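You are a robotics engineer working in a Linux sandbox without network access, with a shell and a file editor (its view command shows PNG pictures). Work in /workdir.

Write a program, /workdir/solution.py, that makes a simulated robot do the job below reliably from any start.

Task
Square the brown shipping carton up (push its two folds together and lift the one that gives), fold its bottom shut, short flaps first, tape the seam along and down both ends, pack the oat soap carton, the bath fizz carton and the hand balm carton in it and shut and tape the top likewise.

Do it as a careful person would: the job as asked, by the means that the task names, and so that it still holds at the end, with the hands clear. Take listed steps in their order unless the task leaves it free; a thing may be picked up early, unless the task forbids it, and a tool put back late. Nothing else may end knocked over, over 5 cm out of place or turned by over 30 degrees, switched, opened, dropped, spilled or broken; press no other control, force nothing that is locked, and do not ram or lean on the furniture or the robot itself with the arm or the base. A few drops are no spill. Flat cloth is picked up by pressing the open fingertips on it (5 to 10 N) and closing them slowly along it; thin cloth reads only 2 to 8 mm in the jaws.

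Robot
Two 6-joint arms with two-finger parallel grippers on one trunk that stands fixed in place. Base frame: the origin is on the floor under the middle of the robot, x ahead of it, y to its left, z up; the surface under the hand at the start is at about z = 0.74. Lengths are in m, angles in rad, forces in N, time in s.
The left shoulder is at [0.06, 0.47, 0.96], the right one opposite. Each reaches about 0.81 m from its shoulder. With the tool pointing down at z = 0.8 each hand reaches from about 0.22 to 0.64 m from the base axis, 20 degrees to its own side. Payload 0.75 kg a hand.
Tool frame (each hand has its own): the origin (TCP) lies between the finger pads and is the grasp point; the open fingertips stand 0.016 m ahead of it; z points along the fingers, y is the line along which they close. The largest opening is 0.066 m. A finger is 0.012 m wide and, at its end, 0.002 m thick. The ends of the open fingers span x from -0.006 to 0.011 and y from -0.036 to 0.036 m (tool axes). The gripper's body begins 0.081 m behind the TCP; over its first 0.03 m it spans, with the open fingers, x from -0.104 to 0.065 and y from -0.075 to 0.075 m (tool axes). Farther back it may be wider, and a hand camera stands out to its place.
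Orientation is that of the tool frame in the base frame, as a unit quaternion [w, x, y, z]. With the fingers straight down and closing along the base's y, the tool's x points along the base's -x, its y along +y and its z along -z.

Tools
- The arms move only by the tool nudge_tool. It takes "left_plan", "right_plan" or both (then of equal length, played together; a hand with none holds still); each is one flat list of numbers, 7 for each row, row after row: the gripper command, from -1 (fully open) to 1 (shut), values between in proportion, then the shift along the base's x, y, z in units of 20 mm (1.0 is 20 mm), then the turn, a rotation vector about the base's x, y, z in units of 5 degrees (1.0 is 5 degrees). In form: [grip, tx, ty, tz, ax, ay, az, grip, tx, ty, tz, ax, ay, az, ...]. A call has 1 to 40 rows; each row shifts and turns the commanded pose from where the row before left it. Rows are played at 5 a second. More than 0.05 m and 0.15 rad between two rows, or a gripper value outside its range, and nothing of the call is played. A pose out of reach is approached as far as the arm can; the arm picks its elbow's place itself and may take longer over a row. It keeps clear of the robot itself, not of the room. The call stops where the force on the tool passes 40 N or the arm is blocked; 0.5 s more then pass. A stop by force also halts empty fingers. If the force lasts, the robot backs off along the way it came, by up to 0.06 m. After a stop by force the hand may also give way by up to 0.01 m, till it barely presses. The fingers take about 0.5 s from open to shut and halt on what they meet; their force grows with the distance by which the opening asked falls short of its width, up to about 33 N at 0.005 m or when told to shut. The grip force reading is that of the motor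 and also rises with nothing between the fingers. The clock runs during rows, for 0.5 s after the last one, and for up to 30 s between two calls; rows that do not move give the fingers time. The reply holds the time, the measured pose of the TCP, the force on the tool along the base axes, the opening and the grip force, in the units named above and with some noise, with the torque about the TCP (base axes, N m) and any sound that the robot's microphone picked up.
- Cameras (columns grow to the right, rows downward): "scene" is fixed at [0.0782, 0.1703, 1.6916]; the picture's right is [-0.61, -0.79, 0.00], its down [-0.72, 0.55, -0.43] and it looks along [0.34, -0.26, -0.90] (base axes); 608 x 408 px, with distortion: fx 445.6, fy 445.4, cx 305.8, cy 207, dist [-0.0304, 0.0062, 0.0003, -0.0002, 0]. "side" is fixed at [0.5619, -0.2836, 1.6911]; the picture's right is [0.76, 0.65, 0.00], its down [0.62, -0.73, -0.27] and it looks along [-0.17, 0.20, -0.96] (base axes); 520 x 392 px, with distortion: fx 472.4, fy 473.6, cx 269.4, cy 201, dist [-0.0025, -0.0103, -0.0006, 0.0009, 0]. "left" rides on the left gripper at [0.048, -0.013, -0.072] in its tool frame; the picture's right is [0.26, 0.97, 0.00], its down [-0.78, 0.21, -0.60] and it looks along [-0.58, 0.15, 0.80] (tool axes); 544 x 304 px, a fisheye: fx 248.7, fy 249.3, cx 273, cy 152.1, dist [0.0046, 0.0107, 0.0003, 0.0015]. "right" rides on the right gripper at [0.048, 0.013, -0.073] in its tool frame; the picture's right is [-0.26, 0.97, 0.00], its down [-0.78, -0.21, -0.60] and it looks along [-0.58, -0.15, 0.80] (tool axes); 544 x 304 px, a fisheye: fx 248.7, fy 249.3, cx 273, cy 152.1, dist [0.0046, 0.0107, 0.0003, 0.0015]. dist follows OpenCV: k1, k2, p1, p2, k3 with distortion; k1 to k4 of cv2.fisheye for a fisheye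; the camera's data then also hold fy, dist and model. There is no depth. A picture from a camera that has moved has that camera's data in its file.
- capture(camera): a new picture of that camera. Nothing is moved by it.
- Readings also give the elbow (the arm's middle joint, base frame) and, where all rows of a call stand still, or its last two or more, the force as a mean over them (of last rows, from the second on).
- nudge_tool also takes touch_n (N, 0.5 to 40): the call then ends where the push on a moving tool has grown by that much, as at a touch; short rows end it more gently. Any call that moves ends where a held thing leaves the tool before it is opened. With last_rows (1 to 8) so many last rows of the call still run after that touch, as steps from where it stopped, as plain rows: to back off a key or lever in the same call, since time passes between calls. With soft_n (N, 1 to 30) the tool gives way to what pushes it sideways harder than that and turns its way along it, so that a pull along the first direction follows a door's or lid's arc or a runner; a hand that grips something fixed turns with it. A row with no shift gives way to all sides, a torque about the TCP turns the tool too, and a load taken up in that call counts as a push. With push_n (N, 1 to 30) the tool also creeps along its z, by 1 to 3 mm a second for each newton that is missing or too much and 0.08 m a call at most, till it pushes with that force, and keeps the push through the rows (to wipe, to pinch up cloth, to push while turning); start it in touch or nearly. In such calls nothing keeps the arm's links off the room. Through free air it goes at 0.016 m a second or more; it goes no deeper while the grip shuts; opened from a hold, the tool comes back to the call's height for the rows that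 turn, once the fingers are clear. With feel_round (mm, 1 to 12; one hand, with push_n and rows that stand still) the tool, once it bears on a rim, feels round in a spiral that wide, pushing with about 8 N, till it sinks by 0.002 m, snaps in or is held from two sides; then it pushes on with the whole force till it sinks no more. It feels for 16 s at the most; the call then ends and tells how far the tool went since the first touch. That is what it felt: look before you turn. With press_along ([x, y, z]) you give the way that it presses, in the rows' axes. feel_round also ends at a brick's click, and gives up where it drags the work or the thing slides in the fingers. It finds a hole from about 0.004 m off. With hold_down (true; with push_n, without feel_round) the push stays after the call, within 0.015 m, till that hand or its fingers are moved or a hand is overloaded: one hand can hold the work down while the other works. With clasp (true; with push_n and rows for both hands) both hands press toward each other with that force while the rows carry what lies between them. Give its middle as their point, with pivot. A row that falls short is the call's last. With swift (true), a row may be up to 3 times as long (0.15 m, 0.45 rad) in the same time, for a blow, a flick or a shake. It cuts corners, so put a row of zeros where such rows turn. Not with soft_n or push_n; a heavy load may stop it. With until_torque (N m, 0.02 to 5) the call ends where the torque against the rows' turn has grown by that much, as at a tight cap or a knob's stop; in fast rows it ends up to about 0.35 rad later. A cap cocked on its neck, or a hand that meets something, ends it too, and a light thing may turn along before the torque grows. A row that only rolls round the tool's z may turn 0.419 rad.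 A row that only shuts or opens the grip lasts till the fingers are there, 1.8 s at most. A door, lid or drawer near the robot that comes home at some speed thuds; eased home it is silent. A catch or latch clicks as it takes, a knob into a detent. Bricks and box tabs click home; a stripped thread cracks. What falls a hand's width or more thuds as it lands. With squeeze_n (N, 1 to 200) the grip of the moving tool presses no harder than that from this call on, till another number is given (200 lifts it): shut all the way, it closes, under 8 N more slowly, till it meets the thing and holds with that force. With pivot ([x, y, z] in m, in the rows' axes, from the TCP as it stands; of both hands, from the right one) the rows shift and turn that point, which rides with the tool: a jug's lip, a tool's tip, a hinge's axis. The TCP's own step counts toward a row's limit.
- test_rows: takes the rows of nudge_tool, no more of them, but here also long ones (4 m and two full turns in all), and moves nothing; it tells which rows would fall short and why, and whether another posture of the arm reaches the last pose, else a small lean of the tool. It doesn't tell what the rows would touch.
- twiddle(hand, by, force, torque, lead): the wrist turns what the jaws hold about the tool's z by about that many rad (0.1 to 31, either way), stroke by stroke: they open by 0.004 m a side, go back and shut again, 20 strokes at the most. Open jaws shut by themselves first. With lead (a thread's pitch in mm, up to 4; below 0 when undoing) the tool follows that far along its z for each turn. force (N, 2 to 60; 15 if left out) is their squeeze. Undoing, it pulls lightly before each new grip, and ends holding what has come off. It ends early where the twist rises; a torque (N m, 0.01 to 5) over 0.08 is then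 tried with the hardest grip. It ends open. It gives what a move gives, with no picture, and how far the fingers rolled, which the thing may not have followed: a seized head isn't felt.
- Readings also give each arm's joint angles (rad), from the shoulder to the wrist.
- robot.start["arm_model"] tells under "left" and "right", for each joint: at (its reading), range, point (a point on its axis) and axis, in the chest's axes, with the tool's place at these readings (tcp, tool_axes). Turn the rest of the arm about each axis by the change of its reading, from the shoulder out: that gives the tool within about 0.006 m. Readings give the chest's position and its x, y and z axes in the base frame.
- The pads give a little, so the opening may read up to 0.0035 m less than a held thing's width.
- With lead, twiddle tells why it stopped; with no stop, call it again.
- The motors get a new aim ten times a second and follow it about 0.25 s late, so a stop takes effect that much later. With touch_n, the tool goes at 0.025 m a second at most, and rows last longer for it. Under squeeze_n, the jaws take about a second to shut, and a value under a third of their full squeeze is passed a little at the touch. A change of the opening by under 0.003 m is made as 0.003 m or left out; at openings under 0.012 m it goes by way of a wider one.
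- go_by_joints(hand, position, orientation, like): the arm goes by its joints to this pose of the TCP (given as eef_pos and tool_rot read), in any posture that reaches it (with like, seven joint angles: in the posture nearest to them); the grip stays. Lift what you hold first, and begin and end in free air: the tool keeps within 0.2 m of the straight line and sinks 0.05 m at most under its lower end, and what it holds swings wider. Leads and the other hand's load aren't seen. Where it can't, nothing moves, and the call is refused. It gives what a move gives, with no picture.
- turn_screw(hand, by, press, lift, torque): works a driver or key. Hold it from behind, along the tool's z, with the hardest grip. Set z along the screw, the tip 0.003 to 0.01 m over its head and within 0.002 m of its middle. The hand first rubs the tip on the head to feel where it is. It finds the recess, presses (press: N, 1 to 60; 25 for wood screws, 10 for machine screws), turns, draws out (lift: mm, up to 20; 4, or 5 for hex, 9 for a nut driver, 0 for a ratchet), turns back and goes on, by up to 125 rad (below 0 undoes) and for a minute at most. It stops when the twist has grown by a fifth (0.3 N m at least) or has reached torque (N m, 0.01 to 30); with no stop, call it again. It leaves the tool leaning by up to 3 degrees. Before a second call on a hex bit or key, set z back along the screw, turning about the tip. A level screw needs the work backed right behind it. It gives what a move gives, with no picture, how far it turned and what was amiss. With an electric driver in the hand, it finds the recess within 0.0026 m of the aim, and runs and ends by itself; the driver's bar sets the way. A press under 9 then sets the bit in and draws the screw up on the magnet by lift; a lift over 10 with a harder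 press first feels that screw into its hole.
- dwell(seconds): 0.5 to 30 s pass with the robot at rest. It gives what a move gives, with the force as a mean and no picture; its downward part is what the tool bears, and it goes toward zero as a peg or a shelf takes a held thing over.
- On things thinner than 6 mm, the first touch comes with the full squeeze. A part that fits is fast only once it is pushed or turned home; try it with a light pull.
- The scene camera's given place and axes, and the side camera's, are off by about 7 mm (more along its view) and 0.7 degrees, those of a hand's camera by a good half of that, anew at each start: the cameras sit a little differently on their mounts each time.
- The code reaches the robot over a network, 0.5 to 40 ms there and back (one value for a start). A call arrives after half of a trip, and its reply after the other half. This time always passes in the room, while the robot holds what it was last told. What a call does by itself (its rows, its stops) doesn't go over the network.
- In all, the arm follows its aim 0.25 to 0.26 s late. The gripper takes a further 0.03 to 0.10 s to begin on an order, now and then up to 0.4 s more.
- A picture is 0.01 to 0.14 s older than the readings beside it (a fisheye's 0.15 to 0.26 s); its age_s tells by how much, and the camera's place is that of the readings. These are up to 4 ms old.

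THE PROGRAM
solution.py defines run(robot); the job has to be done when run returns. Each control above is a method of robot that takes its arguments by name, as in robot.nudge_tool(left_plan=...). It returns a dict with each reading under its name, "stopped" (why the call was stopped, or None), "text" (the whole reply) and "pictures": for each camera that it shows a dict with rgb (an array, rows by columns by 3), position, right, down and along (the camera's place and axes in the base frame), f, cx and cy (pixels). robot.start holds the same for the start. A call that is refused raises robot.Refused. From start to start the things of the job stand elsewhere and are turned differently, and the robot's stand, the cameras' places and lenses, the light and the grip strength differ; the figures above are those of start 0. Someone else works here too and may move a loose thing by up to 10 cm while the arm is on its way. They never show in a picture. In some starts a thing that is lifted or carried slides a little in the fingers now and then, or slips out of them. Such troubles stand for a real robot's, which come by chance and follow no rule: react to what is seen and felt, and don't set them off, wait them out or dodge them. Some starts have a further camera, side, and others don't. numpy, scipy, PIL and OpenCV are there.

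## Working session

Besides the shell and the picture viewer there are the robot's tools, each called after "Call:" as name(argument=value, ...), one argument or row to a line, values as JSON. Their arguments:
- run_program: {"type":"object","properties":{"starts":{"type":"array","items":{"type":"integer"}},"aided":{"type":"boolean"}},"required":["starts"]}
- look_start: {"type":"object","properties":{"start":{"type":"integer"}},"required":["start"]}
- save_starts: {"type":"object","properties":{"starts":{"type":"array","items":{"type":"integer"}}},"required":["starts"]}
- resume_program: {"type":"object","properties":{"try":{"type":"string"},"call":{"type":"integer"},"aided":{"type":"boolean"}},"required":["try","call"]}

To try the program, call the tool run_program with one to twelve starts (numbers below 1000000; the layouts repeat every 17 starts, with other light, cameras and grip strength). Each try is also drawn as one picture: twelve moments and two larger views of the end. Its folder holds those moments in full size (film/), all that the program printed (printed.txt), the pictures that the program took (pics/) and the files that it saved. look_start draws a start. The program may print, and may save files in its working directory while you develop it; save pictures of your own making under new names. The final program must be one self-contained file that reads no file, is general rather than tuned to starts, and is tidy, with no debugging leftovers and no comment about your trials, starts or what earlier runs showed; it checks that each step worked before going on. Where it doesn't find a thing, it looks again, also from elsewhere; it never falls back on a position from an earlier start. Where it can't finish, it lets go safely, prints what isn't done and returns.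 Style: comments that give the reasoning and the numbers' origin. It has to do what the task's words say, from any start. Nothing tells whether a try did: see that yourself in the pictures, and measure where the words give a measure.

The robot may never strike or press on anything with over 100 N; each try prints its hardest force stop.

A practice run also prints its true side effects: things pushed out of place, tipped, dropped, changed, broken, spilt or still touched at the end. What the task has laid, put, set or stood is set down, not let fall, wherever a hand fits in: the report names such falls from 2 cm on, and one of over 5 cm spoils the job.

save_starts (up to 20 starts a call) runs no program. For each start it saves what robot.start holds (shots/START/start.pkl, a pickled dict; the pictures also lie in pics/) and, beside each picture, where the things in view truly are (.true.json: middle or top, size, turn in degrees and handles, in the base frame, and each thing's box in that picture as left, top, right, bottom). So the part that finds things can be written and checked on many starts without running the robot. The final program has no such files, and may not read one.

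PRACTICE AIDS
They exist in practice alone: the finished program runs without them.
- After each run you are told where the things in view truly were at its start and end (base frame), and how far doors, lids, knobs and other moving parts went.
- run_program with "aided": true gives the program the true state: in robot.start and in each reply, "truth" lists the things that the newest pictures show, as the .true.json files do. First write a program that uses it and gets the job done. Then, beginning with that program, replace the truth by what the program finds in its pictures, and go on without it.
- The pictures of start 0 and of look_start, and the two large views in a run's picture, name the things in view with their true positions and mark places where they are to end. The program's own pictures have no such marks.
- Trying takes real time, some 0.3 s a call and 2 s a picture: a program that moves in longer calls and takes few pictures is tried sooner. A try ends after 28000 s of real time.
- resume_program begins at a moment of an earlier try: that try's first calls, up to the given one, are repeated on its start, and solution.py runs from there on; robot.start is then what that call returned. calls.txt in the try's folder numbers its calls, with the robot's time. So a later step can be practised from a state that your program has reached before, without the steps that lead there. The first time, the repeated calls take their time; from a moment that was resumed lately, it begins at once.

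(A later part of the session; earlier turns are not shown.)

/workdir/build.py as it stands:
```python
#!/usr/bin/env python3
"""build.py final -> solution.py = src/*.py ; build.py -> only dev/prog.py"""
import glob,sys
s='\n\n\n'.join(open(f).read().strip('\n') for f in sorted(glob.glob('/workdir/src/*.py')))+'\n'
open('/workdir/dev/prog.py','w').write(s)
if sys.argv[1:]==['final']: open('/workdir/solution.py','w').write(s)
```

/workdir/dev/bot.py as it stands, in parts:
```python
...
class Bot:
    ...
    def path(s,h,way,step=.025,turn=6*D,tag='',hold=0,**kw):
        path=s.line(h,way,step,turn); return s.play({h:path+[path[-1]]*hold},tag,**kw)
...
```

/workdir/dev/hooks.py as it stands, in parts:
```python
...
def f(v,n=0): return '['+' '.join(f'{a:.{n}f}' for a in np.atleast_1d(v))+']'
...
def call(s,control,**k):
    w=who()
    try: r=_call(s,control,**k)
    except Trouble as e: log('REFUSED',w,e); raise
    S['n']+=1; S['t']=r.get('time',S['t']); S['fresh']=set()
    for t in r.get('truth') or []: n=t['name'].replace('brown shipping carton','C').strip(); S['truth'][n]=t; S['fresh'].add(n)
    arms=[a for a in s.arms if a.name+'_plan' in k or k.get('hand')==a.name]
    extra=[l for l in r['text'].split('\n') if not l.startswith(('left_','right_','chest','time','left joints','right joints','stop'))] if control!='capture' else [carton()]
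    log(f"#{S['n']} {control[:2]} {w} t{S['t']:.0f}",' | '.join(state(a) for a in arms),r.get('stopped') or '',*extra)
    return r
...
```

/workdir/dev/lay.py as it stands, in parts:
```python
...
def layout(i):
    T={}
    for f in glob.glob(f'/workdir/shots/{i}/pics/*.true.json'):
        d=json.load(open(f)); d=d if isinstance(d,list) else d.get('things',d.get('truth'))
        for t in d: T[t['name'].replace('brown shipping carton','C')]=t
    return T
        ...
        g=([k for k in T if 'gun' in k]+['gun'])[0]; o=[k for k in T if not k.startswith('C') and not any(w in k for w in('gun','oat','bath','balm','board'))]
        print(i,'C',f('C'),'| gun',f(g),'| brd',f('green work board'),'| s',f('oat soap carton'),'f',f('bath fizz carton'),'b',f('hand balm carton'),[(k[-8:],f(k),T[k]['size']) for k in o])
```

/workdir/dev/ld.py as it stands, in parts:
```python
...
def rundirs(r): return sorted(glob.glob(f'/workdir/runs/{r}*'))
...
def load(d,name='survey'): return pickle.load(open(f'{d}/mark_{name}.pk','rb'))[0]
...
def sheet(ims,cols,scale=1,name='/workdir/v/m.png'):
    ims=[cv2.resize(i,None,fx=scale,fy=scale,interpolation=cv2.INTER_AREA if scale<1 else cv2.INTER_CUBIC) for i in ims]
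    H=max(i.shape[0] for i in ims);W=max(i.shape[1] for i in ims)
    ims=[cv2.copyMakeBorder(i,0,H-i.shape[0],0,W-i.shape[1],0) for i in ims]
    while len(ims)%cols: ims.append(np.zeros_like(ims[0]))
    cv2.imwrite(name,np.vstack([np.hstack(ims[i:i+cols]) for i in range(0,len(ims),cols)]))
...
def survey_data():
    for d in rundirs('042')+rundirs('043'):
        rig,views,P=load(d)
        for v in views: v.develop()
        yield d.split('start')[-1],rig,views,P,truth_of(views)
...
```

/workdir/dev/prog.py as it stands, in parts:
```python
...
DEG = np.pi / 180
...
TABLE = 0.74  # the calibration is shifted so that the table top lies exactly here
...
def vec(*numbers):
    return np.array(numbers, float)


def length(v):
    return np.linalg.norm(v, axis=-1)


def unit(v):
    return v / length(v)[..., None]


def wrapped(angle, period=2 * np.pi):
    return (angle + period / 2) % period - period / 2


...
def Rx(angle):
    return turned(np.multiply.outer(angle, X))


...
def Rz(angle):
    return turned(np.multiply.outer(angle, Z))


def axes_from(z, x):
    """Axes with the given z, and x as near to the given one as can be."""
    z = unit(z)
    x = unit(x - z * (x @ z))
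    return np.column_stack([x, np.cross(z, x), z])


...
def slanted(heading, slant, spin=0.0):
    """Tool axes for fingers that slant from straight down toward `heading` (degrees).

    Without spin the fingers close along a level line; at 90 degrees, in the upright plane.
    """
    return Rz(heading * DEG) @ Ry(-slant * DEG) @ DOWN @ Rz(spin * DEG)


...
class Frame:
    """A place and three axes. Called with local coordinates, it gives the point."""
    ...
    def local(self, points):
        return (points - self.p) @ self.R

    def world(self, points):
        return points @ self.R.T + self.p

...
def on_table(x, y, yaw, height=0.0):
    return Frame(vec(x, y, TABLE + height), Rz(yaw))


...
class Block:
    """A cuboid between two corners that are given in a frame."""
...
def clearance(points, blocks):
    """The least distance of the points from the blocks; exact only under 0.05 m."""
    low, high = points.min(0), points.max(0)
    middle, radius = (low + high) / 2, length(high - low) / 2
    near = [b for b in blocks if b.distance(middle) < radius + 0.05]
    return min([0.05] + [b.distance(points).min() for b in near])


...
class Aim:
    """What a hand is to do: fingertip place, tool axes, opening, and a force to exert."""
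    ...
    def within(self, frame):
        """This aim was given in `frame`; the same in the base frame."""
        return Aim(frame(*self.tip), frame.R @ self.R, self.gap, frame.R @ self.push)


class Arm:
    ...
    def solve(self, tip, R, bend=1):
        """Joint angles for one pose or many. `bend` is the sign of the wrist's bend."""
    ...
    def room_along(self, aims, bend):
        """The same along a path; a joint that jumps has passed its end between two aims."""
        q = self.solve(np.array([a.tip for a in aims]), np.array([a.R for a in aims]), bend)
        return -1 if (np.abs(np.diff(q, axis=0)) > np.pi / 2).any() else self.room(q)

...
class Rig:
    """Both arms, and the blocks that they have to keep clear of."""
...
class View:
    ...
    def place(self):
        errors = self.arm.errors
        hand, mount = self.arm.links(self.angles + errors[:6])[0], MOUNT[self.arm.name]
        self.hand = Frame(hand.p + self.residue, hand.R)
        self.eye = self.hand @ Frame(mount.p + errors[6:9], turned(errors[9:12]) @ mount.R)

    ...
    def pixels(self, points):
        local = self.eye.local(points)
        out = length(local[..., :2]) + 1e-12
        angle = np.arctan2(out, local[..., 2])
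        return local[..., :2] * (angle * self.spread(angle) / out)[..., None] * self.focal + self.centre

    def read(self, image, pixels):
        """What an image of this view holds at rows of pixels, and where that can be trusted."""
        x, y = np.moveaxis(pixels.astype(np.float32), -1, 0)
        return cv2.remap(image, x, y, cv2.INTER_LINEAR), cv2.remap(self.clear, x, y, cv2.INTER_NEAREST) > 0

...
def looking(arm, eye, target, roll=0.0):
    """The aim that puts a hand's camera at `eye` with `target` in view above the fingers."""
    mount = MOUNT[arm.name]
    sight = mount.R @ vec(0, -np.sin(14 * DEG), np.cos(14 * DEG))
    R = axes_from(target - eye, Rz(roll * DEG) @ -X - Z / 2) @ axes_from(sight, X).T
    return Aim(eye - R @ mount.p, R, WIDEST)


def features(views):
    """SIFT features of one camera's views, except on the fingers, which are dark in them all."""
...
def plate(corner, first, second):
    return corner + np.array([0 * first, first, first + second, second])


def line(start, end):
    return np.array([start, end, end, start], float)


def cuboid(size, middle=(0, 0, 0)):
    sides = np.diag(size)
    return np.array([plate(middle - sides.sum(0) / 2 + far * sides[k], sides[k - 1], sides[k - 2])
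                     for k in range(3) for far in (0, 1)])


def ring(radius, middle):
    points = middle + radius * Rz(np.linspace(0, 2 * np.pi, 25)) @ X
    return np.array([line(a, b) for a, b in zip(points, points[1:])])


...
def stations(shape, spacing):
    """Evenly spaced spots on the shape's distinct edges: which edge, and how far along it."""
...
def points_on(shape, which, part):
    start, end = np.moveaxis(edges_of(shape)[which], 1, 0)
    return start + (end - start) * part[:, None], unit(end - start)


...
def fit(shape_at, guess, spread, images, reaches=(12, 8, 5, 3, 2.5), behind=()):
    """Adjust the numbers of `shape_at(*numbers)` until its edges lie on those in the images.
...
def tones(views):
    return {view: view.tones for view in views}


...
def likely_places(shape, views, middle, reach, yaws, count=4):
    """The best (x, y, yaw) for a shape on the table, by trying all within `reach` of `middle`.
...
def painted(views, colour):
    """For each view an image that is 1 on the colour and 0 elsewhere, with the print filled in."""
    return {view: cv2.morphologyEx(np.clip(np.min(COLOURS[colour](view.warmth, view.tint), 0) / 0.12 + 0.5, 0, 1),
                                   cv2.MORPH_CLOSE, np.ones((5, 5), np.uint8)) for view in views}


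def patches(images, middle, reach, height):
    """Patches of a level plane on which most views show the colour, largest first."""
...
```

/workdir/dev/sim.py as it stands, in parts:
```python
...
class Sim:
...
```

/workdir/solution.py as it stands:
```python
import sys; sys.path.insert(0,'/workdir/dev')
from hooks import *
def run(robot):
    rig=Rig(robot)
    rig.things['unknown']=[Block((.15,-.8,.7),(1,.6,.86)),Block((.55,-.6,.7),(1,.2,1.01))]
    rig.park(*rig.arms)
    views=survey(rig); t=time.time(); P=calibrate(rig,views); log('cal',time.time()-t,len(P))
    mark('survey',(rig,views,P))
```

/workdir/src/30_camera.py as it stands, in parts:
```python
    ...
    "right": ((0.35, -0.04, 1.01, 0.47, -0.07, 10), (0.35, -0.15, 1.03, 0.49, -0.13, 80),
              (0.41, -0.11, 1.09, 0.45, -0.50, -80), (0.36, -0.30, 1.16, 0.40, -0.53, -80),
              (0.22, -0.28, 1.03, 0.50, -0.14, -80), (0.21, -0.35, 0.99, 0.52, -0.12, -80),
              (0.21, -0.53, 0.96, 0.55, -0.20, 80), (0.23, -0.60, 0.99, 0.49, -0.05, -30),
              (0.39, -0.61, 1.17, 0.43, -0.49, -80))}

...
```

```bash
cd /workdir && cat > src/50_things.py <<'E'
# ======================================================================================
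# The things on the table. Their sizes were measured in calibrated pictures.
# ======================================================================================

# The carton's frame lies on the table under its middle: u (x) runs along its length, away
# from the left arm, and v (y) across it. Sizes are between the middles of the walls.
HALF_LENGTH, HALF_WIDTH, DEPTH, FLAP, CARD = 0.112, 0.077, 0.101, 0.076, 0.0035
UNDER = 0.004        # the short flaps hinge this much lower, to go under the long ones
RIGHT_FOLD = 0.262   # u of the flat carton's far fold; its near one is at -HALF_LENGTH
OPEN, SHUT = (0.0, 0.0), (90 * DEG, 90 * DEG)  # angles of the short and of the long flaps


def flat_shape():
    """The upper layer, a short and a long wall, with the creases of their flaps."""
    across = DEPTH / 2 + FLAP
    joints = vec(-HALF_LENGTH, 0, 0.006), vec(0.04, 0, 0.011), vec(RIGHT_FOLD, 0, 0.011)
    return np.array([part for a, b in zip(joints, joints[1:]) for part in (
        plate(a - across * Y, b - a, 2 * across * Y),
        line(a - DEPTH / 2 * Y, b - DEPTH / 2 * Y), line(a + DEPTH / 2 * Y, b + DEPTH / 2 * Y))])


def tube_shape(upper, lower):
    """The squared carton about its middle, with the flaps at both ends folded as given."""
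    plates = []
    for side in -1, 1:
        for long, out, along, half in ((0, side * X, Y, HALF_LENGTH), (1, side * Y, X, HALF_WIDTH)):
            width, rise = HALF_LENGTH + HALF_WIDTH - half, DEPTH / 2 - UNDER * (1 - long)
            corner = half * out - width * along
            plates.append(plate(corner - DEPTH / 2 * Z, 2 * width * along, DEPTH * Z))
            for up, angles in (Z, upper), (-Z, lower):
                if long or angles[1] < 60 * DEG:  # else the short flaps are covered
                    plates.append(plate(corner + rise * up + 0.002 * along, (2 * width - 0.004) * along,
                                        FLAP * (np.cos(angles[long]) * up - np.sin(angles[long]) * out)))
    return np.array(plates)


@dataclass(frozen=True)
class Carton:
    """Where the carton is and how far the work on it has got."""

    frame: Frame
    posture: str = "flat"  # then "lying" (squared), "bottom up" and "upright"
    flaps: tuple = OPEN    # those at its upper end

    def but(self, **changes):
        return replace(self, **changes)

    @property
    def rim(self):
        """Height of the upper long flaps' hinges; bottom up, it stands on its top flaps."""
        return DEPTH + (FLAP if self.posture == "bottom up" else CARD)

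    @property
    def mouth(self):
        return self.frame @ Frame(self.rim * Z, np.eye(3))

    def shape(self):
        if self.posture == "flat":
            return flat_shape()
        if self.posture == "lying":
            return Frame((HALF_WIDTH + CARD / 2) * Z, Rx(90 * DEG)).world(tube_shape(OPEN, OPEN))
        return tube_shape(self.flaps, OPEN if self.posture == "bottom up" else SHUT) + (self.rim - DEPTH / 2) * Z

    def blocks(self):
        corners = self.shape().reshape(-1, 3)
        return [Block(corners.min(0) - CARD / 2, corners.max(0) + CARD / 2, self.frame)]


def find_carton(views, expected, reach=0.12, turn=36 * DEG):
    """The carton near where it is expected, the share of its edges found, and its height error."""
    shape = expected.shape()
    yaws = expected.frame.yaw + np.arange(-turn, turn + DEG, 3 * DEG)
    fits = [fit(lambda *numbers: on_table(*numbers).world(shape), (*place, 0), (0.01, 0.01, 3 * DEG, 0.003),
                tones(views), (8, 5, 3, 2.5)) for place in likely_places(shape, views, expected.frame.p, reach, yaws)]
    (x, y, yaw, height), found, _ = max(fits, key=lambda result: result[1])
    return expected.but(frame=on_table(x, y, yaw)), found, height


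# The goods: name, colour of the pack, size. They lie on a board 8 mm thick.
GOODS = {"oat soap carton": ("yellow", vec(0.086, 0.052, 0.032)),
         "bath fizz carton": ("purple", vec(0.104, 0.048, 0.040)),
         "hand balm carton": ("teal", vec(0.128, 0.038, 0.034))}
BOARD = vec(0.18, 0.24, 0.008)


def find_good(views, name, near, reach, floor=TABLE, behind=()):
    """A pack as a block with its long side along x, or None. It may have tipped on its side."""
    colour, size = GOODS[name]
    images, results = painted(views, colour), []
    for patch in patches(images, near, reach, floor + 0.02)[:2]:
        middle = patch.mean(0)
        along = np.linalg.svd(patch - middle, full_matrices=False)[2][0]
        for sides, turn in itertools.product((size, size[[0, 2, 1]]), (0, 35 * DEG, -35 * DEG)):
            def shape_at(*numbers):
                return on_table(*numbers).world(cuboid(sides))

            spread = (0.02, 0.02, 20 * DEG, 0.004)
            guess = (*middle[:2], np.arctan2(along[1], along[0]) + turn, floor - TABLE + sides[2] / 2)
            numbers, outline, _ = fit(shape_at, guess, spread, images, (20, 12, 8, 5, 3), behind)
            numbers, edges, _ = fit(shape_at, numbers, spread, tones(views), (3, 2.5), behind)
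            if outline > 0.3 and edges > 0.5:
                results.append((outline + edges, Block(-sides / 2, sides / 2, on_table(*numbers))))
            if outline + edges > 1.3:
                break
    return max(results, key=lambda result: result[0])[1] if results else None


def find_board(views, goods):
    """The board under the goods, which lie in a row across it."""
    middle = np.mean([good.frame.p for good in goods], 0)
    shape = plate(BOARD * (-0.5, -0.5, 1), BOARD * X, BOARD * Y)[None]
    cover = np.vstack([good.frame.world(cuboid(2 * good.half)) for good in goods])
    fits = [fit(lambda *numbers: on_table(*numbers).world(shape), place, (0.01, 0.01, 3 * DEG), tones(views),
                (8, 5, 3), cover) for place in likely_places(shape, views, middle, 0.06, np.arange(0, 180, 4) * DEG, 2)]
    return Block(BOARD * (-0.5, -0.5, 0), BOARD * (0.5, 0.5, 1), on_table(*max(fits, key=lambda r: r[1])[0]))


# The tape gun's frame: origin in the middle of its roller, x toward its nose, y toward the
# roll, z along the roller. It lies on its side, with z up.
ROLLER, ROLL = 0.012, vec(-0.1048, 0.0593, 0)
HANDLE, HANDLE_SIZE = vec(-0.2283, 0.0308, 0), vec(0.127, 0.019, 0.0275)
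GUN_HEIGHT, GUN_WEIGHT, GUN_MIDDLE = 0.028, 4.5, vec(-0.115, 0.045, 0)
GUN_SHAPE = np.vstack([ring(0.054, ROLL + 0.026 * Z), ring(0.0365, ROLL + 0.0275 * Z), cuboid(HANDLE_SIZE, HANDLE)])


def gun_blocks(frame):
    return [Block(ROLL - (0.052, 0.052, 0.028), ROLL + (0.052, 0.052, 0.029), frame),
            Block(vec(-0.175, -0.002, -0.028), vec(-0.05, 0.06, -0.022), frame),  # side plate
            Block(vec(-0.05, -0.012, -0.028), vec(0.012, 0.03, 0.027), frame),    # tape, roller and blade
            Block(HANDLE - HANDLE_SIZE / 2, HANDLE + HANDLE_SIZE / 2, frame)]


def find_gun(views, near, reach):
    """The frame of the gun as it lies, or None. The red handle and hub give the first guess."""
    results = []
    for patch in patches(painted(views, "red"), near, reach, TABLE + 0.045)[:3]:
        middle = patch.mean(0)
        _, extent, (along, *_) = np.linalg.svd(patch - middle, full_matrices=False)
        for turn in (0, np.pi) if extent[0] > 2 * extent[1] else ():
            yaw = np.arctan2(along[1], along[0]) + turn
            numbers, found, _ = fit(lambda *n: on_table(*n).world(GUN_SHAPE - HANDLE), (*middle[:2], yaw, GUN_HEIGHT),
                                    (0.015, 0.015, 6 * DEG, 0.003), tones(views), (16, 12, 8, 5, 3, 2.5))
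            frame = on_table(*numbers) @ Frame(-HANDLE, np.eye(3))
            if found > 0.55 and patches(painted(views, "orange"), frame(*ROLL), 0.04, TABLE + 0.045):
                results.append((found, frame))
    return max(results, key=lambda result: result[0])[1] if results else None


def find_leaflet(points, random):
    """The instruction sheet that leans behind the work: the steep plane with the most features."""
    points = points[(np.abs(points - (0.75, -0.2, TABLE + 0.15)) < (0.3, 0.45, 0.13)).all(1)]
    trios = points[random.integers(len(points), size=(400, 3))]
    normals = unit(np.cross(trios[:, 1] - trios[:, 0], trios[:, 2] - trios[:, 0]) + 1e-12)
    near = np.abs(normals @ points.T - (normals * trios[:, 0]).sum(1)[:, None]) < 0.004
    face = points[near[np.argmax(near.sum(1) * (np.abs(normals[:, 2]) < 0.8))]]
    back = np.linalg.svd(face - face.mean(0), full_matrices=False)[2][2]
    frame = Frame(face.mean(0), axes_from(back * np.sign(back[0]), Z))
    low, high = np.percentile(frame.local(face), (0.5, 99.5), axis=0)
    return Block(vec(low[0] - 0.05, low[1] - 0.025, -0.002), vec(high[0] + 0.03, high[1] + 0.025, 0.1), frame)
E
./build.py; cat > /tmp/a.py <<'E'
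exec(open('/workdir/dev/ld.py').read())
for n,rig,views,P,T in survey_data():
    t0=time.time(); o=[]
    e=lambda F,t,per=360:f(np.r_[(F.p[:2]-t['centre'][:2])*1e3,wrapped(F.yaw/DEG-t['yaw'],per)])
    c,found,h=find_carton(views,Carton(on_table(.4,-.15,-90*DEG)),.2,60*DEG); o.append(f"C{e(c.frame,T['C'])}{found:.2f} h{h*1e3:.1f} {time.time()-t0:.1f}s")
    G=[find_good(views,k,vec(.45,.1),.35,TABLE+.008) for k in GOODS]
    o+=[e(g.frame,T[k],180)+f"h{(g.frame.p[2]-T[k]['centre'][2])*1e3:.1f}" for g,k in zip(G,GOODS)]
    o.append('B'+e(find_board(views,G).frame,T['green work board'],180)+f'{time.time()-t0:.1f}s')
    g=find_gun(views,vec(.45,-.55),.35); o.append('G'+e(g@Frame(vec(-.1448,.0503,0),np.eye(3)),T['red tape gun'])+f'h{(g.p[2]-.768)*1e3:.1f}' if g else 'nogun')
    L=find_leaflet(P,rig.random); o.append(f"L{f(L.frame.p*1e3)}{f(L.half*2e3)} {np.arcsin(-L.frame.R[2,2])/DEG:.0f} {np.arctan2(L.frame.R[1,2],L.frame.R[0,2])/DEG:.0f}")
    print(n,*o,f'{time.time()-t0:.1f}s')
E
python3 /tmp/a.py
```

```text
0 C[3 3 1]0.46 h1.5 1.1s [1 4 0]h1.2 [1 3 0]h1.8 [1 3 -0]h0.9 B[0 3 0]1.7s G[2 5 -0]h2.4 L[736 -87 847][336 451 102] 30 11 2.2s
4 C[-3 -1 -0]0.47 h0.0 1.1s [-4 2 0]h-2.0 [-3 3 0]h-1.0 [-4 2 -0]h-3.1 B[-5 0 0]3.2s G[-4 -2 0]h-1.4 L[809 -249 850][350 451 102] 30 -3 3.8s
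1 C[9 2 0]0.45 h-1.6 1.1s [7 2 0]h-3.2 [9 3 0]h-2.4 [9 3 -0]h-3.5 B[6 3 0]1.8s G[8 3 0]h-0.8 L[784 -272 848][349 442 102] 30 4 2.3s
11 C[-3 1 0]0.46 h-1.1 1.1s [-2 1 1]h-2.1 [-4 2 0]h-0.4 [-3 2 1]h-2.4 B[-7 -0 0]2.4s G[-4 3 -0]h-1.0 L[725 -160 847][350 461 102] 30 -2 3.1s
12 C[1 2 1]0.48 h3.8 1.1s [0 3 1]h3.2 [-1 4 1]h3.6 [-1 5 1]h1.7 B[-1 3 1]1.8s G[1 6 0]h4.3 L[786 -203 849][345 453 102] 30 -15 2.4s
15 C[-2 -1 1]0.43 h-2.3 1.6s [-2 1 0]h0.4 [-2 0 -1]h-0.0 [-2 1 -0]h-2.3 B[-5 1 -0]2.6s G[-6 1 -1]h-1.2 L[628 -237 849][348 457 102] 30 1 3.1s
2 C[6 2 0]0.50 h3.1 1.0s [4 4 0]h0.6 [4 4 1]h2.1 [4 4 1]h1.0 B[2 4 0]1.8s G[4 4 0]h2.6 L[689 -295 852][346 439 102] 30 -4 2.2s
3 C[0 1 0]0.48 h-1.7 1.2s [-3 1 0]h-0.6 [-2 0 0]h0.2 [-1 1 0]h-1.1 B[-3 0 0]1.9s G[-2 3 0]h-1.2 L[735 -197 851][351 450 102] 30 12 2.4s
5 C[-3 -6 0]0.47 h0.3 1.0s [-0 -5 0]h-0.8 [1 -4 -0]h0.3 [0 -4 -1]h-1.6 B[-0 -5 -0]1.7s G[-10 -7 -1]h1.0 L[807 -146 852][349 459 102] 29 -11 2.2s
6 C[-3 -0 1]0.45 h-1.5 1.1s [-3 1 0]h0.8 [-4 0 0]h0.9 [-3 1 -0]h-2.0 B[-5 2 -1]1.9s G[-6 3 1]h-0.0 L[681 -304 848][350 437 102] 30 0 2.5s
7 C[2 1 -0]0.44 h-0.5 1.2s [0 -0 -1]h-0.4 [2 0 -1]h0.5 [1 1 -1]h0.2 B[1 0 -1]2.0s G[-4 2 -1]h0.6 L[710 -201 849][341 449 102] 30 -2 2.6s
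9 C[4 4 0]0.38 h0.2 1.3s [0 3 1]h-0.6 [1 3 0]h1.7 [1 2 1]h-1.3 B[1 4 0]2.0s G[4 6 0]h1.6 L[716 -196 852][346 446 102] 30 -15 2.7s
```

```bash
cd /workdir && cat > /tmp/a.py <<'E'
exec(open('/workdir/dev/ld.py').read())
import warnings; warnings.simplefilter('ignore')
for n,rig,views,P,T in survey_data():
    if n!='15': continue
    L=find_leaflet(P,rig.random); F=L.frame
    a=np.arange(.17,-.17,-.0004); b=np.arange(-.23,.23,.0004)
    G=F.world(np.stack(np.broadcast_arrays(a[:,None],b[None],-L.half[2]+.002),-1))
    num=0;den=1e-6
    for v in views:
        im,ok=v.read(v.rgb.astype(np.float32),v.pixels(G)); ok=cv2.erode(ok.astype(np.uint8),np.ones((15,15)))
        d=G-v.eye.p; w=ok*(np.abs(unit(d)@F.R[:,2])/length(d)**2/10)**6
        num=num+im*w[...,None]; den=den+w
    im=(num/den[...,None]).astype(np.uint8)[...,::-1]
    cv2.imwrite('/workdir/v/m.png',im); print('ok')
E
python3 /tmp/a.py
```

```text
ok
```

View /workdir/v/m.png

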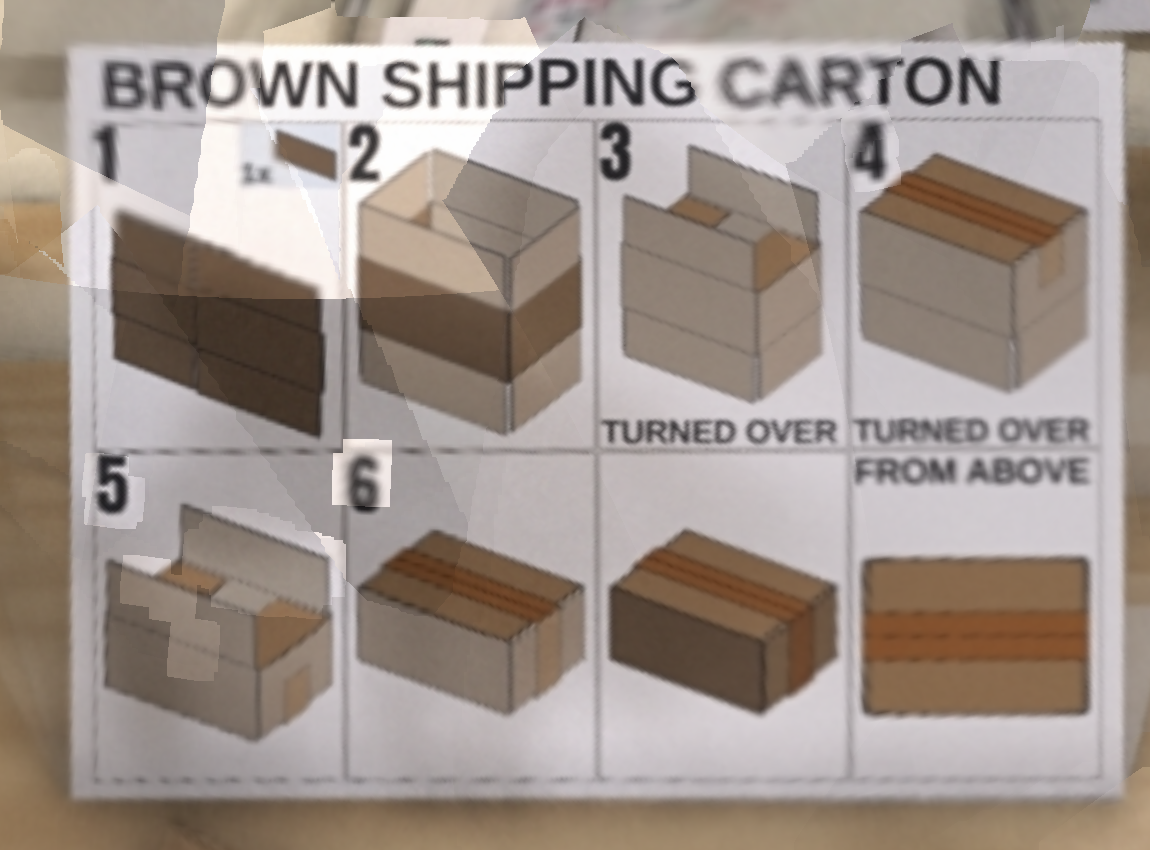

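```bash
cd /workdir && ls runs/029_start8 runs/029_start8/pics runs/034_start8/pics runs/035_start8/pics | tr '\n' ' ' | cut -c1-2500; grep -n "def snap" -A10 dev/bot.py
```

```text
runs/029_start8: a_right.pkl a_scene.pkl b0_right.pkl b0_scene.pkl b1_right.pkl b1_scene.pkl b2_right.pkl b2_scene.pkl c_right.pkl c_scene.pkl calls.txt e_left.pkl e_right.pkl e_scene.pkl e_side.pkl film film.png log.txt mark_grip.pk mark_up.pk pics printed.txt solution.py  runs/029_start8/pics: 210_side.json 210_side.png 220_right.json 220_right.png 221_scene.json 221_scene.png 223_right.json 223_right.png 224_scene.json 224_scene.png 226_right.json 226_right.png 227_scene.json 227_scene.png 229_right.json 229_right.png 230_scene.json 230_scene.png 232_right.json 232_right.png 233_scene.json 233_scene.png 239_right.json 239_right.png 240_left.json 240_left.png 241_side.json 241_side.png 242_scene.json 242_scene.png  runs/034_start8/pics: 290_scene.json 290_scene.png 292_scene.json 292_scene.png 294_scene.json 294_scene.png 296_scene.json 296_scene.png 298_left.json 298_left.png 299_side.json 299_side.png 300_scene.json 300_scene.png 302_scene.json 302_scene.png 304_scene.json 304_scene.png 306_scene.json 306_scene.png  runs/035_start8/pics: 302_scene.json 302_scene.png 307_scene.json 307_scene.png 310_scene.json 310_scene.png 314_scene.json 314_scene.png 318_scene.json 318_scene.png 320_scene.json 320_scene.png 322_scene.json 322_scene.png 324_scene.json 324_scene.png 326_scene.json 326_scene.png 329_scene.json 329_scene.png 332_right.json 332_right.png 334_left.json 334_left.png 335_side.json 335_side.png 
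106:    def snap(s,cam,name=None):
107-        r=s.robot.capture(camera=cam); s.n+=1; s.take(r); raw=pic=r['pictures'][cam]
108-        if cam in SIDES: pic=fixed(pic,*cam_pose(cam,s.q[cam],pic,s.x[cam])[:2])
109-        rec=dict(pic=pic,raw={k:v for k,v in raw.items() if k!='rgb'},truth=r.get('truth'),p=dict(s.p),R=dict(s.R),q=dict(s.q),w=dict(s.w),F=dict(s.F),x=dict(s.x))
110-        name=name or f'{s.n:03d}'
111-        pickle.dump(rec,open(f'{name}_{cam}.pkl','wb'))
112-        s.log(f'#{s.n} snap {cam} {name}',s.carton() if s.verbose else '')
113-        return pic
114-    def carton(s):
115-        o=[]
116-        for k,t in sorted(s.truth.items()):
```

```bash
cd /workdir && cat > /tmp/a.py <<'E'
exec(open('/workdir/dev/ld.py').read())
R='/workdir/runs/'
sheet([cv2.imread(R+p) for p in('029_start8/pics/220_right.png','029_start8/pics/232_right.png','029_start8/pics/239_right.png','029_start8/pics/240_left.png','034_start8/pics/298_left.png','034_start8/pics/299_side.png','035_start8/pics/332_right.png','035_start8/pics/334_left.png','029_start8/pics/241_side.png')],3)
E
python3 /tmp/a.py
```

```text
(no output)
```

View /workdir/v/m.png

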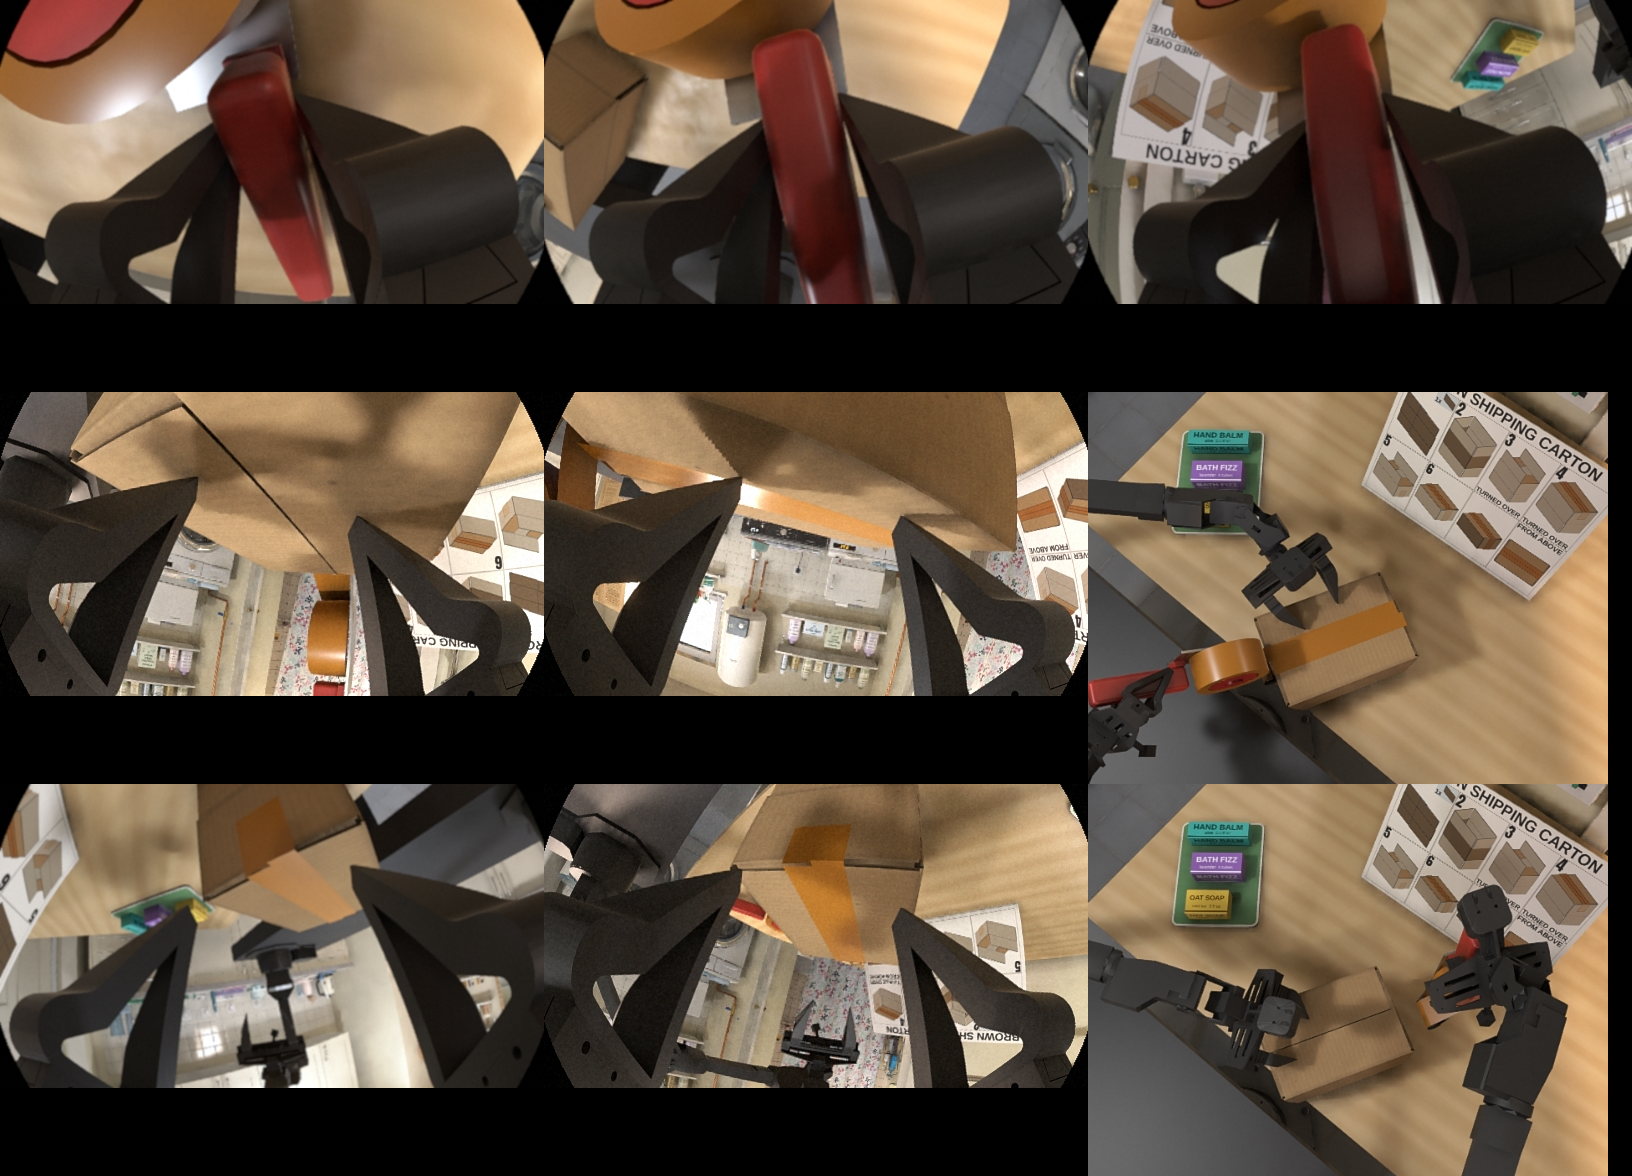

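```bash
cd /workdir && cat > dev/lay2.py <<'E'
import json,glob
from prog import *
from sim import Sim
def layout(i):
    T={}
    for f in glob.glob(f'/workdir/shots/{i}/pics/*.true.json'):
        d=json.load(open(f)); d=d if isinstance(d,list) else d.get('things',d.get('truth'))
        for t in d: T[t['name'].replace('brown shipping carton','C')]=t
    return T
def tf(t): return Frame(vec(*t['centre']),Rz(t['yaw']*DEG))
def blk(t): s=vec(*t['size'])/2; return Block(-s,s,tf(t))
def setup(i):
    T=layout(i); rig=Rig(Sim())
    gun=tf(T['red tape gun'])@Frame(vec(.1448,-.0503,-.001),np.eye(3))
    rig.things['gun']=gun_blocks(gun); rig.things['board']=[blk(T['green work board'])]
    for k in GOODS: rig.things[k]=[blk(T[k])]
    lf=[t for k,t in T.items() if not k.startswith('C') and not any(w in k for w in('gun','oat','bath','balm','board'))]
    t=lf[0] if lf else dict(centre=[.765,-.278,.873],yaw=-86)
    F=tf(t); F=Frame(F(0,-.0965,-.133),F.R@Rx(-30*DEG))
    rig.things['leaflet']=[Block(vec(-.225,-.002,-.02),vec(.225,.1,.32),F)]
    return rig,on_table(*T['C']['centre'][:2],T['C']['yaw']*DEG),gun,T
E
cat > /tmp/p.py <<'E'
exec(open('/workdir/dev/ld.py').read())
from lay2 import *
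def ease(rig,ways,ignoring=('carton',),floor=-9,why=None,extra=None):
    least,bends=1.5,{}
    for arm,aims in ways.items():
        room,bends[arm]=max((arm.room_along(aims,b),b) for b in (1,-1))
        if room/(10*DEG)<least and why is not None: why[:]=[arm.name[0]+'room']
        least=min(least,room/(10*DEG))
    if least<=floor: return least,bends
    for name,blocks in rig.things.items():
        if name in ignoring: continue
        if extra is not None and name!='table':
            c=clearance(extra,blocks)/.015
            if c<least and why is not None: why[:]=['C-'+name[:5]]
            least=min(least,c)
    for arm,aims in ways.items():
        for k,aim in enumerate(aims):
            pts=arm.shape(arm.solve(aim.tip,aim.R,bends[arm]),aim.gap,bare=.03)
            for name,blocks in rig.things.items():
                if name in ignoring: continue
                c=clearance(pts,blocks)/.015
                if c<least and why is not None: why[:]=[arm.name[0]+str(k)+'-'+name[:5]]
                least=min(least,c)
            if least<=floor: return least,bends
    return least,bends
def skin(shape): return points_on(shape,*stations(shape,.02))[0]
def squaring(rig,F,sl=30):
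    L=[Aim(vec(-.125,0,0),slanted(0,sl,-90))]
    R=[Aim(vec(.275,0,.009),slanted(180,22,90))]+[Aim(vec(.11+.15*np.cos(t*DEG),0,.005+.15*np.sin(t*DEG)),slanted(180,min(45,22+t*.3),90)) for t in(45,90,135)]
    return {rig.left:[a.within(F) for a in L],rig.right:[a.within(F) for a in R]}
lean=np.array([plate(vec(-.112,-.1265,0),.154*vec(np.cos(t),0,np.sin(t)),.253*Y) for t in(135*DEG,90*DEG)])
SQ=np.vstack([skin(flat_shape()),skin(lean)])
def search(fn,near,dx,dy,dyaw,cap=1.):
    c=sorted(((np.hypot(np.hypot(x-near.p[0],y-near.p[1]),(yw*DEG-near.yaw)*.1),x,y,yw) for x in dx for y in dy for yw in dyaw))
    best=(-9,None,None,None)
    for _,x,y,yw in c:
        why=[]; e,b=fn(on_table(x,y,yw*DEG),best[0],why)
        if e>best[0]: best=(e,(round(x,3),round(y,3),yw),list(b.values()),why)
        if e>=cap: break
    return f'{best[0]:.2f} {f(np.array(best[1])*(1e3,1e3,1))} {best[2]} {best[3] if best[0]<cap else ""}'
def clasp(rig,F,h,spins,slant=78,out=0):
    return {a:[Aim(vec(a.side*(.114+out),0,z),slanted(90+90*a.side,slant,-a.side*s)).within(F) for s,z in zip(spins,h)] for a in rig.arms}
E
cat > /tmp/a.py <<'E'
exec(open('/tmp/p.py').read())
for i in range(17):
    rig,C,gun,T=setup(i); t0=time.time()
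    fn=lambda F,fl,why:ease(rig,squaring(rig,F),floor=fl,why=why,extra=F.world(SQ))
    why=[]; e,b=fn(C,-9,why)
    s=search(fn,C,np.arange(.33,.48,.02),np.arange(-.26,-.02,.02),range(-120,-55,10))
    xs,ys,yw=np.arange(.31,.46,.02),np.arange(-.28,-.06,.02),range(-110,-55,10)
    up=search(lambda F,fl,why:ease(rig,clasp(rig,F,(.077,.18,.18,.18,.146),(0,0,-45,-90,-90),out=.015),floor=fl,why=why),C,xs,ys,yw)
    ov=search(lambda F,fl,why:ease(rig,clasp(rig,F,(.0885,.135,.135,.135,.135,.135,.0885),(-90,-90,-45,0,45,90,90),out=.015),floor=fl,why=why),on_table(.35,-.16,-70*DEG),xs,ys,yw)
    print(i,f(np.r_[C.p[:2]*1e3,C.yaw/DEG]),f'{e:.1f}',why,'| sq',s,'| up',up,'| over',ov,f'{time.time()-t0:.0f}s')
E
python3 /tmp/a.py
```

```text
Traceback (most recent call last):
  File "/tmp/a.py", line 3, in <module>
    rig,C,gun,T=setup(i); t0=time.time()
                ~~~~~^^^
  File "/workdir/dev/lay2.py", line 14, in setup
    gun=tf(T['red tape gun'])@Frame(vec(.1448,-.0503,-.001),np.eye(3))
           ~^^^^^^^^^^^^^^^^
KeyError: 'red tape gun'
```

```bash
cd /workdir && python3 - <<'E'
import sys; sys.path.insert(0,'dev')
from lay2 import *
for i in range(17):
    T=layout(i); print(i,[k for k in T if not k.startswith('C')])
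E
```

```text
0 ['oat soap carton', 'bath fizz carton', 'hand balm carton', 'green work board']
1 ['oat soap carton', 'bath fizz carton', 'hand balm carton']
2 ['oat soap carton', 'bath fizz carton', 'hand balm carton', 'green work board', 'carton leaflet', 'red tape gun']
3 ['oat soap carton', 'bath fizz carton', 'hand balm carton', 'carton leaflet']
4 ['oat soap carton', 'bath fizz carton', 'hand balm carton', 'green work board', 'red tape gun']
5 ['oat soap carton', 'bath fizz carton', 'hand balm carton', 'green work board']
6 ['oat soap carton', 'bath fizz carton', 'hand balm carton', 'green work board', 'carton leaflet']
7 ['oat soap carton', 'bath fizz carton', 'hand balm carton', 'green work board', 'carton leaflet']
8 ['oat soap carton', 'bath fizz carton', 'hand balm carton', 'green work board']
9 ['oat soap carton', 'bath fizz carton', 'hand balm carton', 'green work board', 'carton leaflet', 'red tape gun']
10 ['oat soap carton', 'bath fizz carton', 'hand balm carton', 'green work board', 'carton leaflet']
11 ['oat soap carton', 'bath fizz carton', 'hand balm carton', 'green work board', 'carton leaflet']
12 ['oat soap carton', 'bath fizz carton', 'hand balm carton', 'green work board', 'carton leaflet']
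13 ['oat soap carton', 'bath fizz carton', 'hand balm carton', 'green work board']
14 ['oat soap carton', 'bath fizz carton', 'hand balm carton', 'green work board', 'red tape gun']
15 ['oat soap carton', 'bath fizz carton', 'hand balm carton', 'green work board', 'carton leaflet']
16 ['oat soap carton', 'bath fizz carton', 'hand balm carton', 'green work board', 'carton leaflet']
```

```bash
cd /workdir && cat > /tmp/a.py <<'E'
exec(open('/workdir/dev/ld.py').read())
rig,views,P=load(rundirs('043_start5')[0]); arm=rig.right; arm.errors[:]=0
vs=[v for v in views if v.arm is arm]
mask=cv2.erode((np.percentile([v.rgb.max(-1) for v in vs],80,axis=0)>95).astype(np.uint8),np.ones((25,25)),borderValue=0)
G=np.array([(x,y,.79) for x in np.arange(.2,.76,.05) for y in np.arange(-.7,-.4,.05)])
v=vs[0]
def cover(p):
    a=looking(arm,vec(*p[:3]),vec(p[3],p[4],TABLE),p[5]); q=arm.solve(a.tip,a.R,1); v.angles=q; v.residue=np.zeros(3); v.place()
    px=v.pixels(G).round().astype(int); ok=(px>=0).all(1)&(px<(544,304)).all(1); ok[ok]=mask[px[ok,1],px[ok,0]]>0
    return ok,arm.room(q),q,arm.shape(q,.066)
S=[list(p) for p in SURVEY['right']]
print([f'{cover(p)[0].mean():.2f}' for p in S])
rng=np.random.default_rng(0); blocks=[Block((.15,-.8,.7),(1,.6,.86)),Block((.55,-.6,.7),(1,.2,1.01))]
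for k in (2,3,8):
    best=None
    for _ in range(1500):
        p=np.round(np.array(S[k])+rng.normal(size=6)*(.03,.03,.02,.08,.1,15),2); p[5]=round(p[5],-1)
        ok,room,q,pts=cover(p)
        if room<12*DEG or clearance(pts,blocks)<.03: continue
        sc=ok.mean()-.1*np.abs(q-cover(S[k])[2]).max()
        if best is None or sc>best[0]: best=(sc,p,ok.mean(),room/DEG)
    print(k,S[k],best)
E
python3 /tmp/a.py
```

```text
['0.18', '0.03', '0.54', '0.61', '0.14', '0.10', '0.21', '0.18', '0.56']
2 [0.41, -0.11, 1.09, 0.45, -0.5, -80] (np.float64(0.8645147816623263), array([  0.41,  -0.13,   1.09,   0.53,  -0.72, -70.  ]), np.float64(0.8888888888888888), np.float64(12.069632071759937))
3 [0.36, -0.3, 1.16, 0.4, -0.53, -80] (np.float64(0.8204455686246144), array([  0.37,  -0.27,   1.16,   0.57,  -0.62, -50.  ]), np.float64(0.8611111111111112), np.float64(30.91798971745455))
8 [0.39, -0.61, 1.17, 0.43, -0.49, -80] (np.float64(0.7954988905232372), array([  0.38,  -0.6 ,   1.22,   0.53,  -0.46, -70.  ]), np.float64(0.8194444444444444), np.float64(14.03604579930693))
```

```bash
cd /workdir && python3 - <<'E'
p='/workdir/src/30_camera.py'
s=open(p).read()
s=s.replace("(0.41, -0.11, 1.09, 0.45, -0.50, -80), (0.36, -0.30, 1.16, 0.40, -0.53, -80)","(0.41, -0.13, 1.09, 0.53, -0.72, -70), (0.37, -0.27, 1.16, 0.57, -0.62, -50)")
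s=s.replace("(0.39, -0.61, 1.17, 0.43, -0.49, -80)","(0.38, -0.60, 1.22, 0.53, -0.46, -70)")
open(p,'w').write(s)
E
./build.py; cat solution.py
```

```text
import sys; sys.path.insert(0,'/workdir/dev')
from hooks import *
def run(robot):
    rig=Rig(robot)
    rig.things['unknown']=[Block((.15,-.8,.7),(1,.6,.86)),Block((.55,-.6,.7),(1,.2,1.01))]
    rig.park(*rig.arms)
    views=survey(rig); t=time.time(); P=calibrate(rig,views); log('cal',time.time()-t,len(P))
    mark('survey',(rig,views,P))
```

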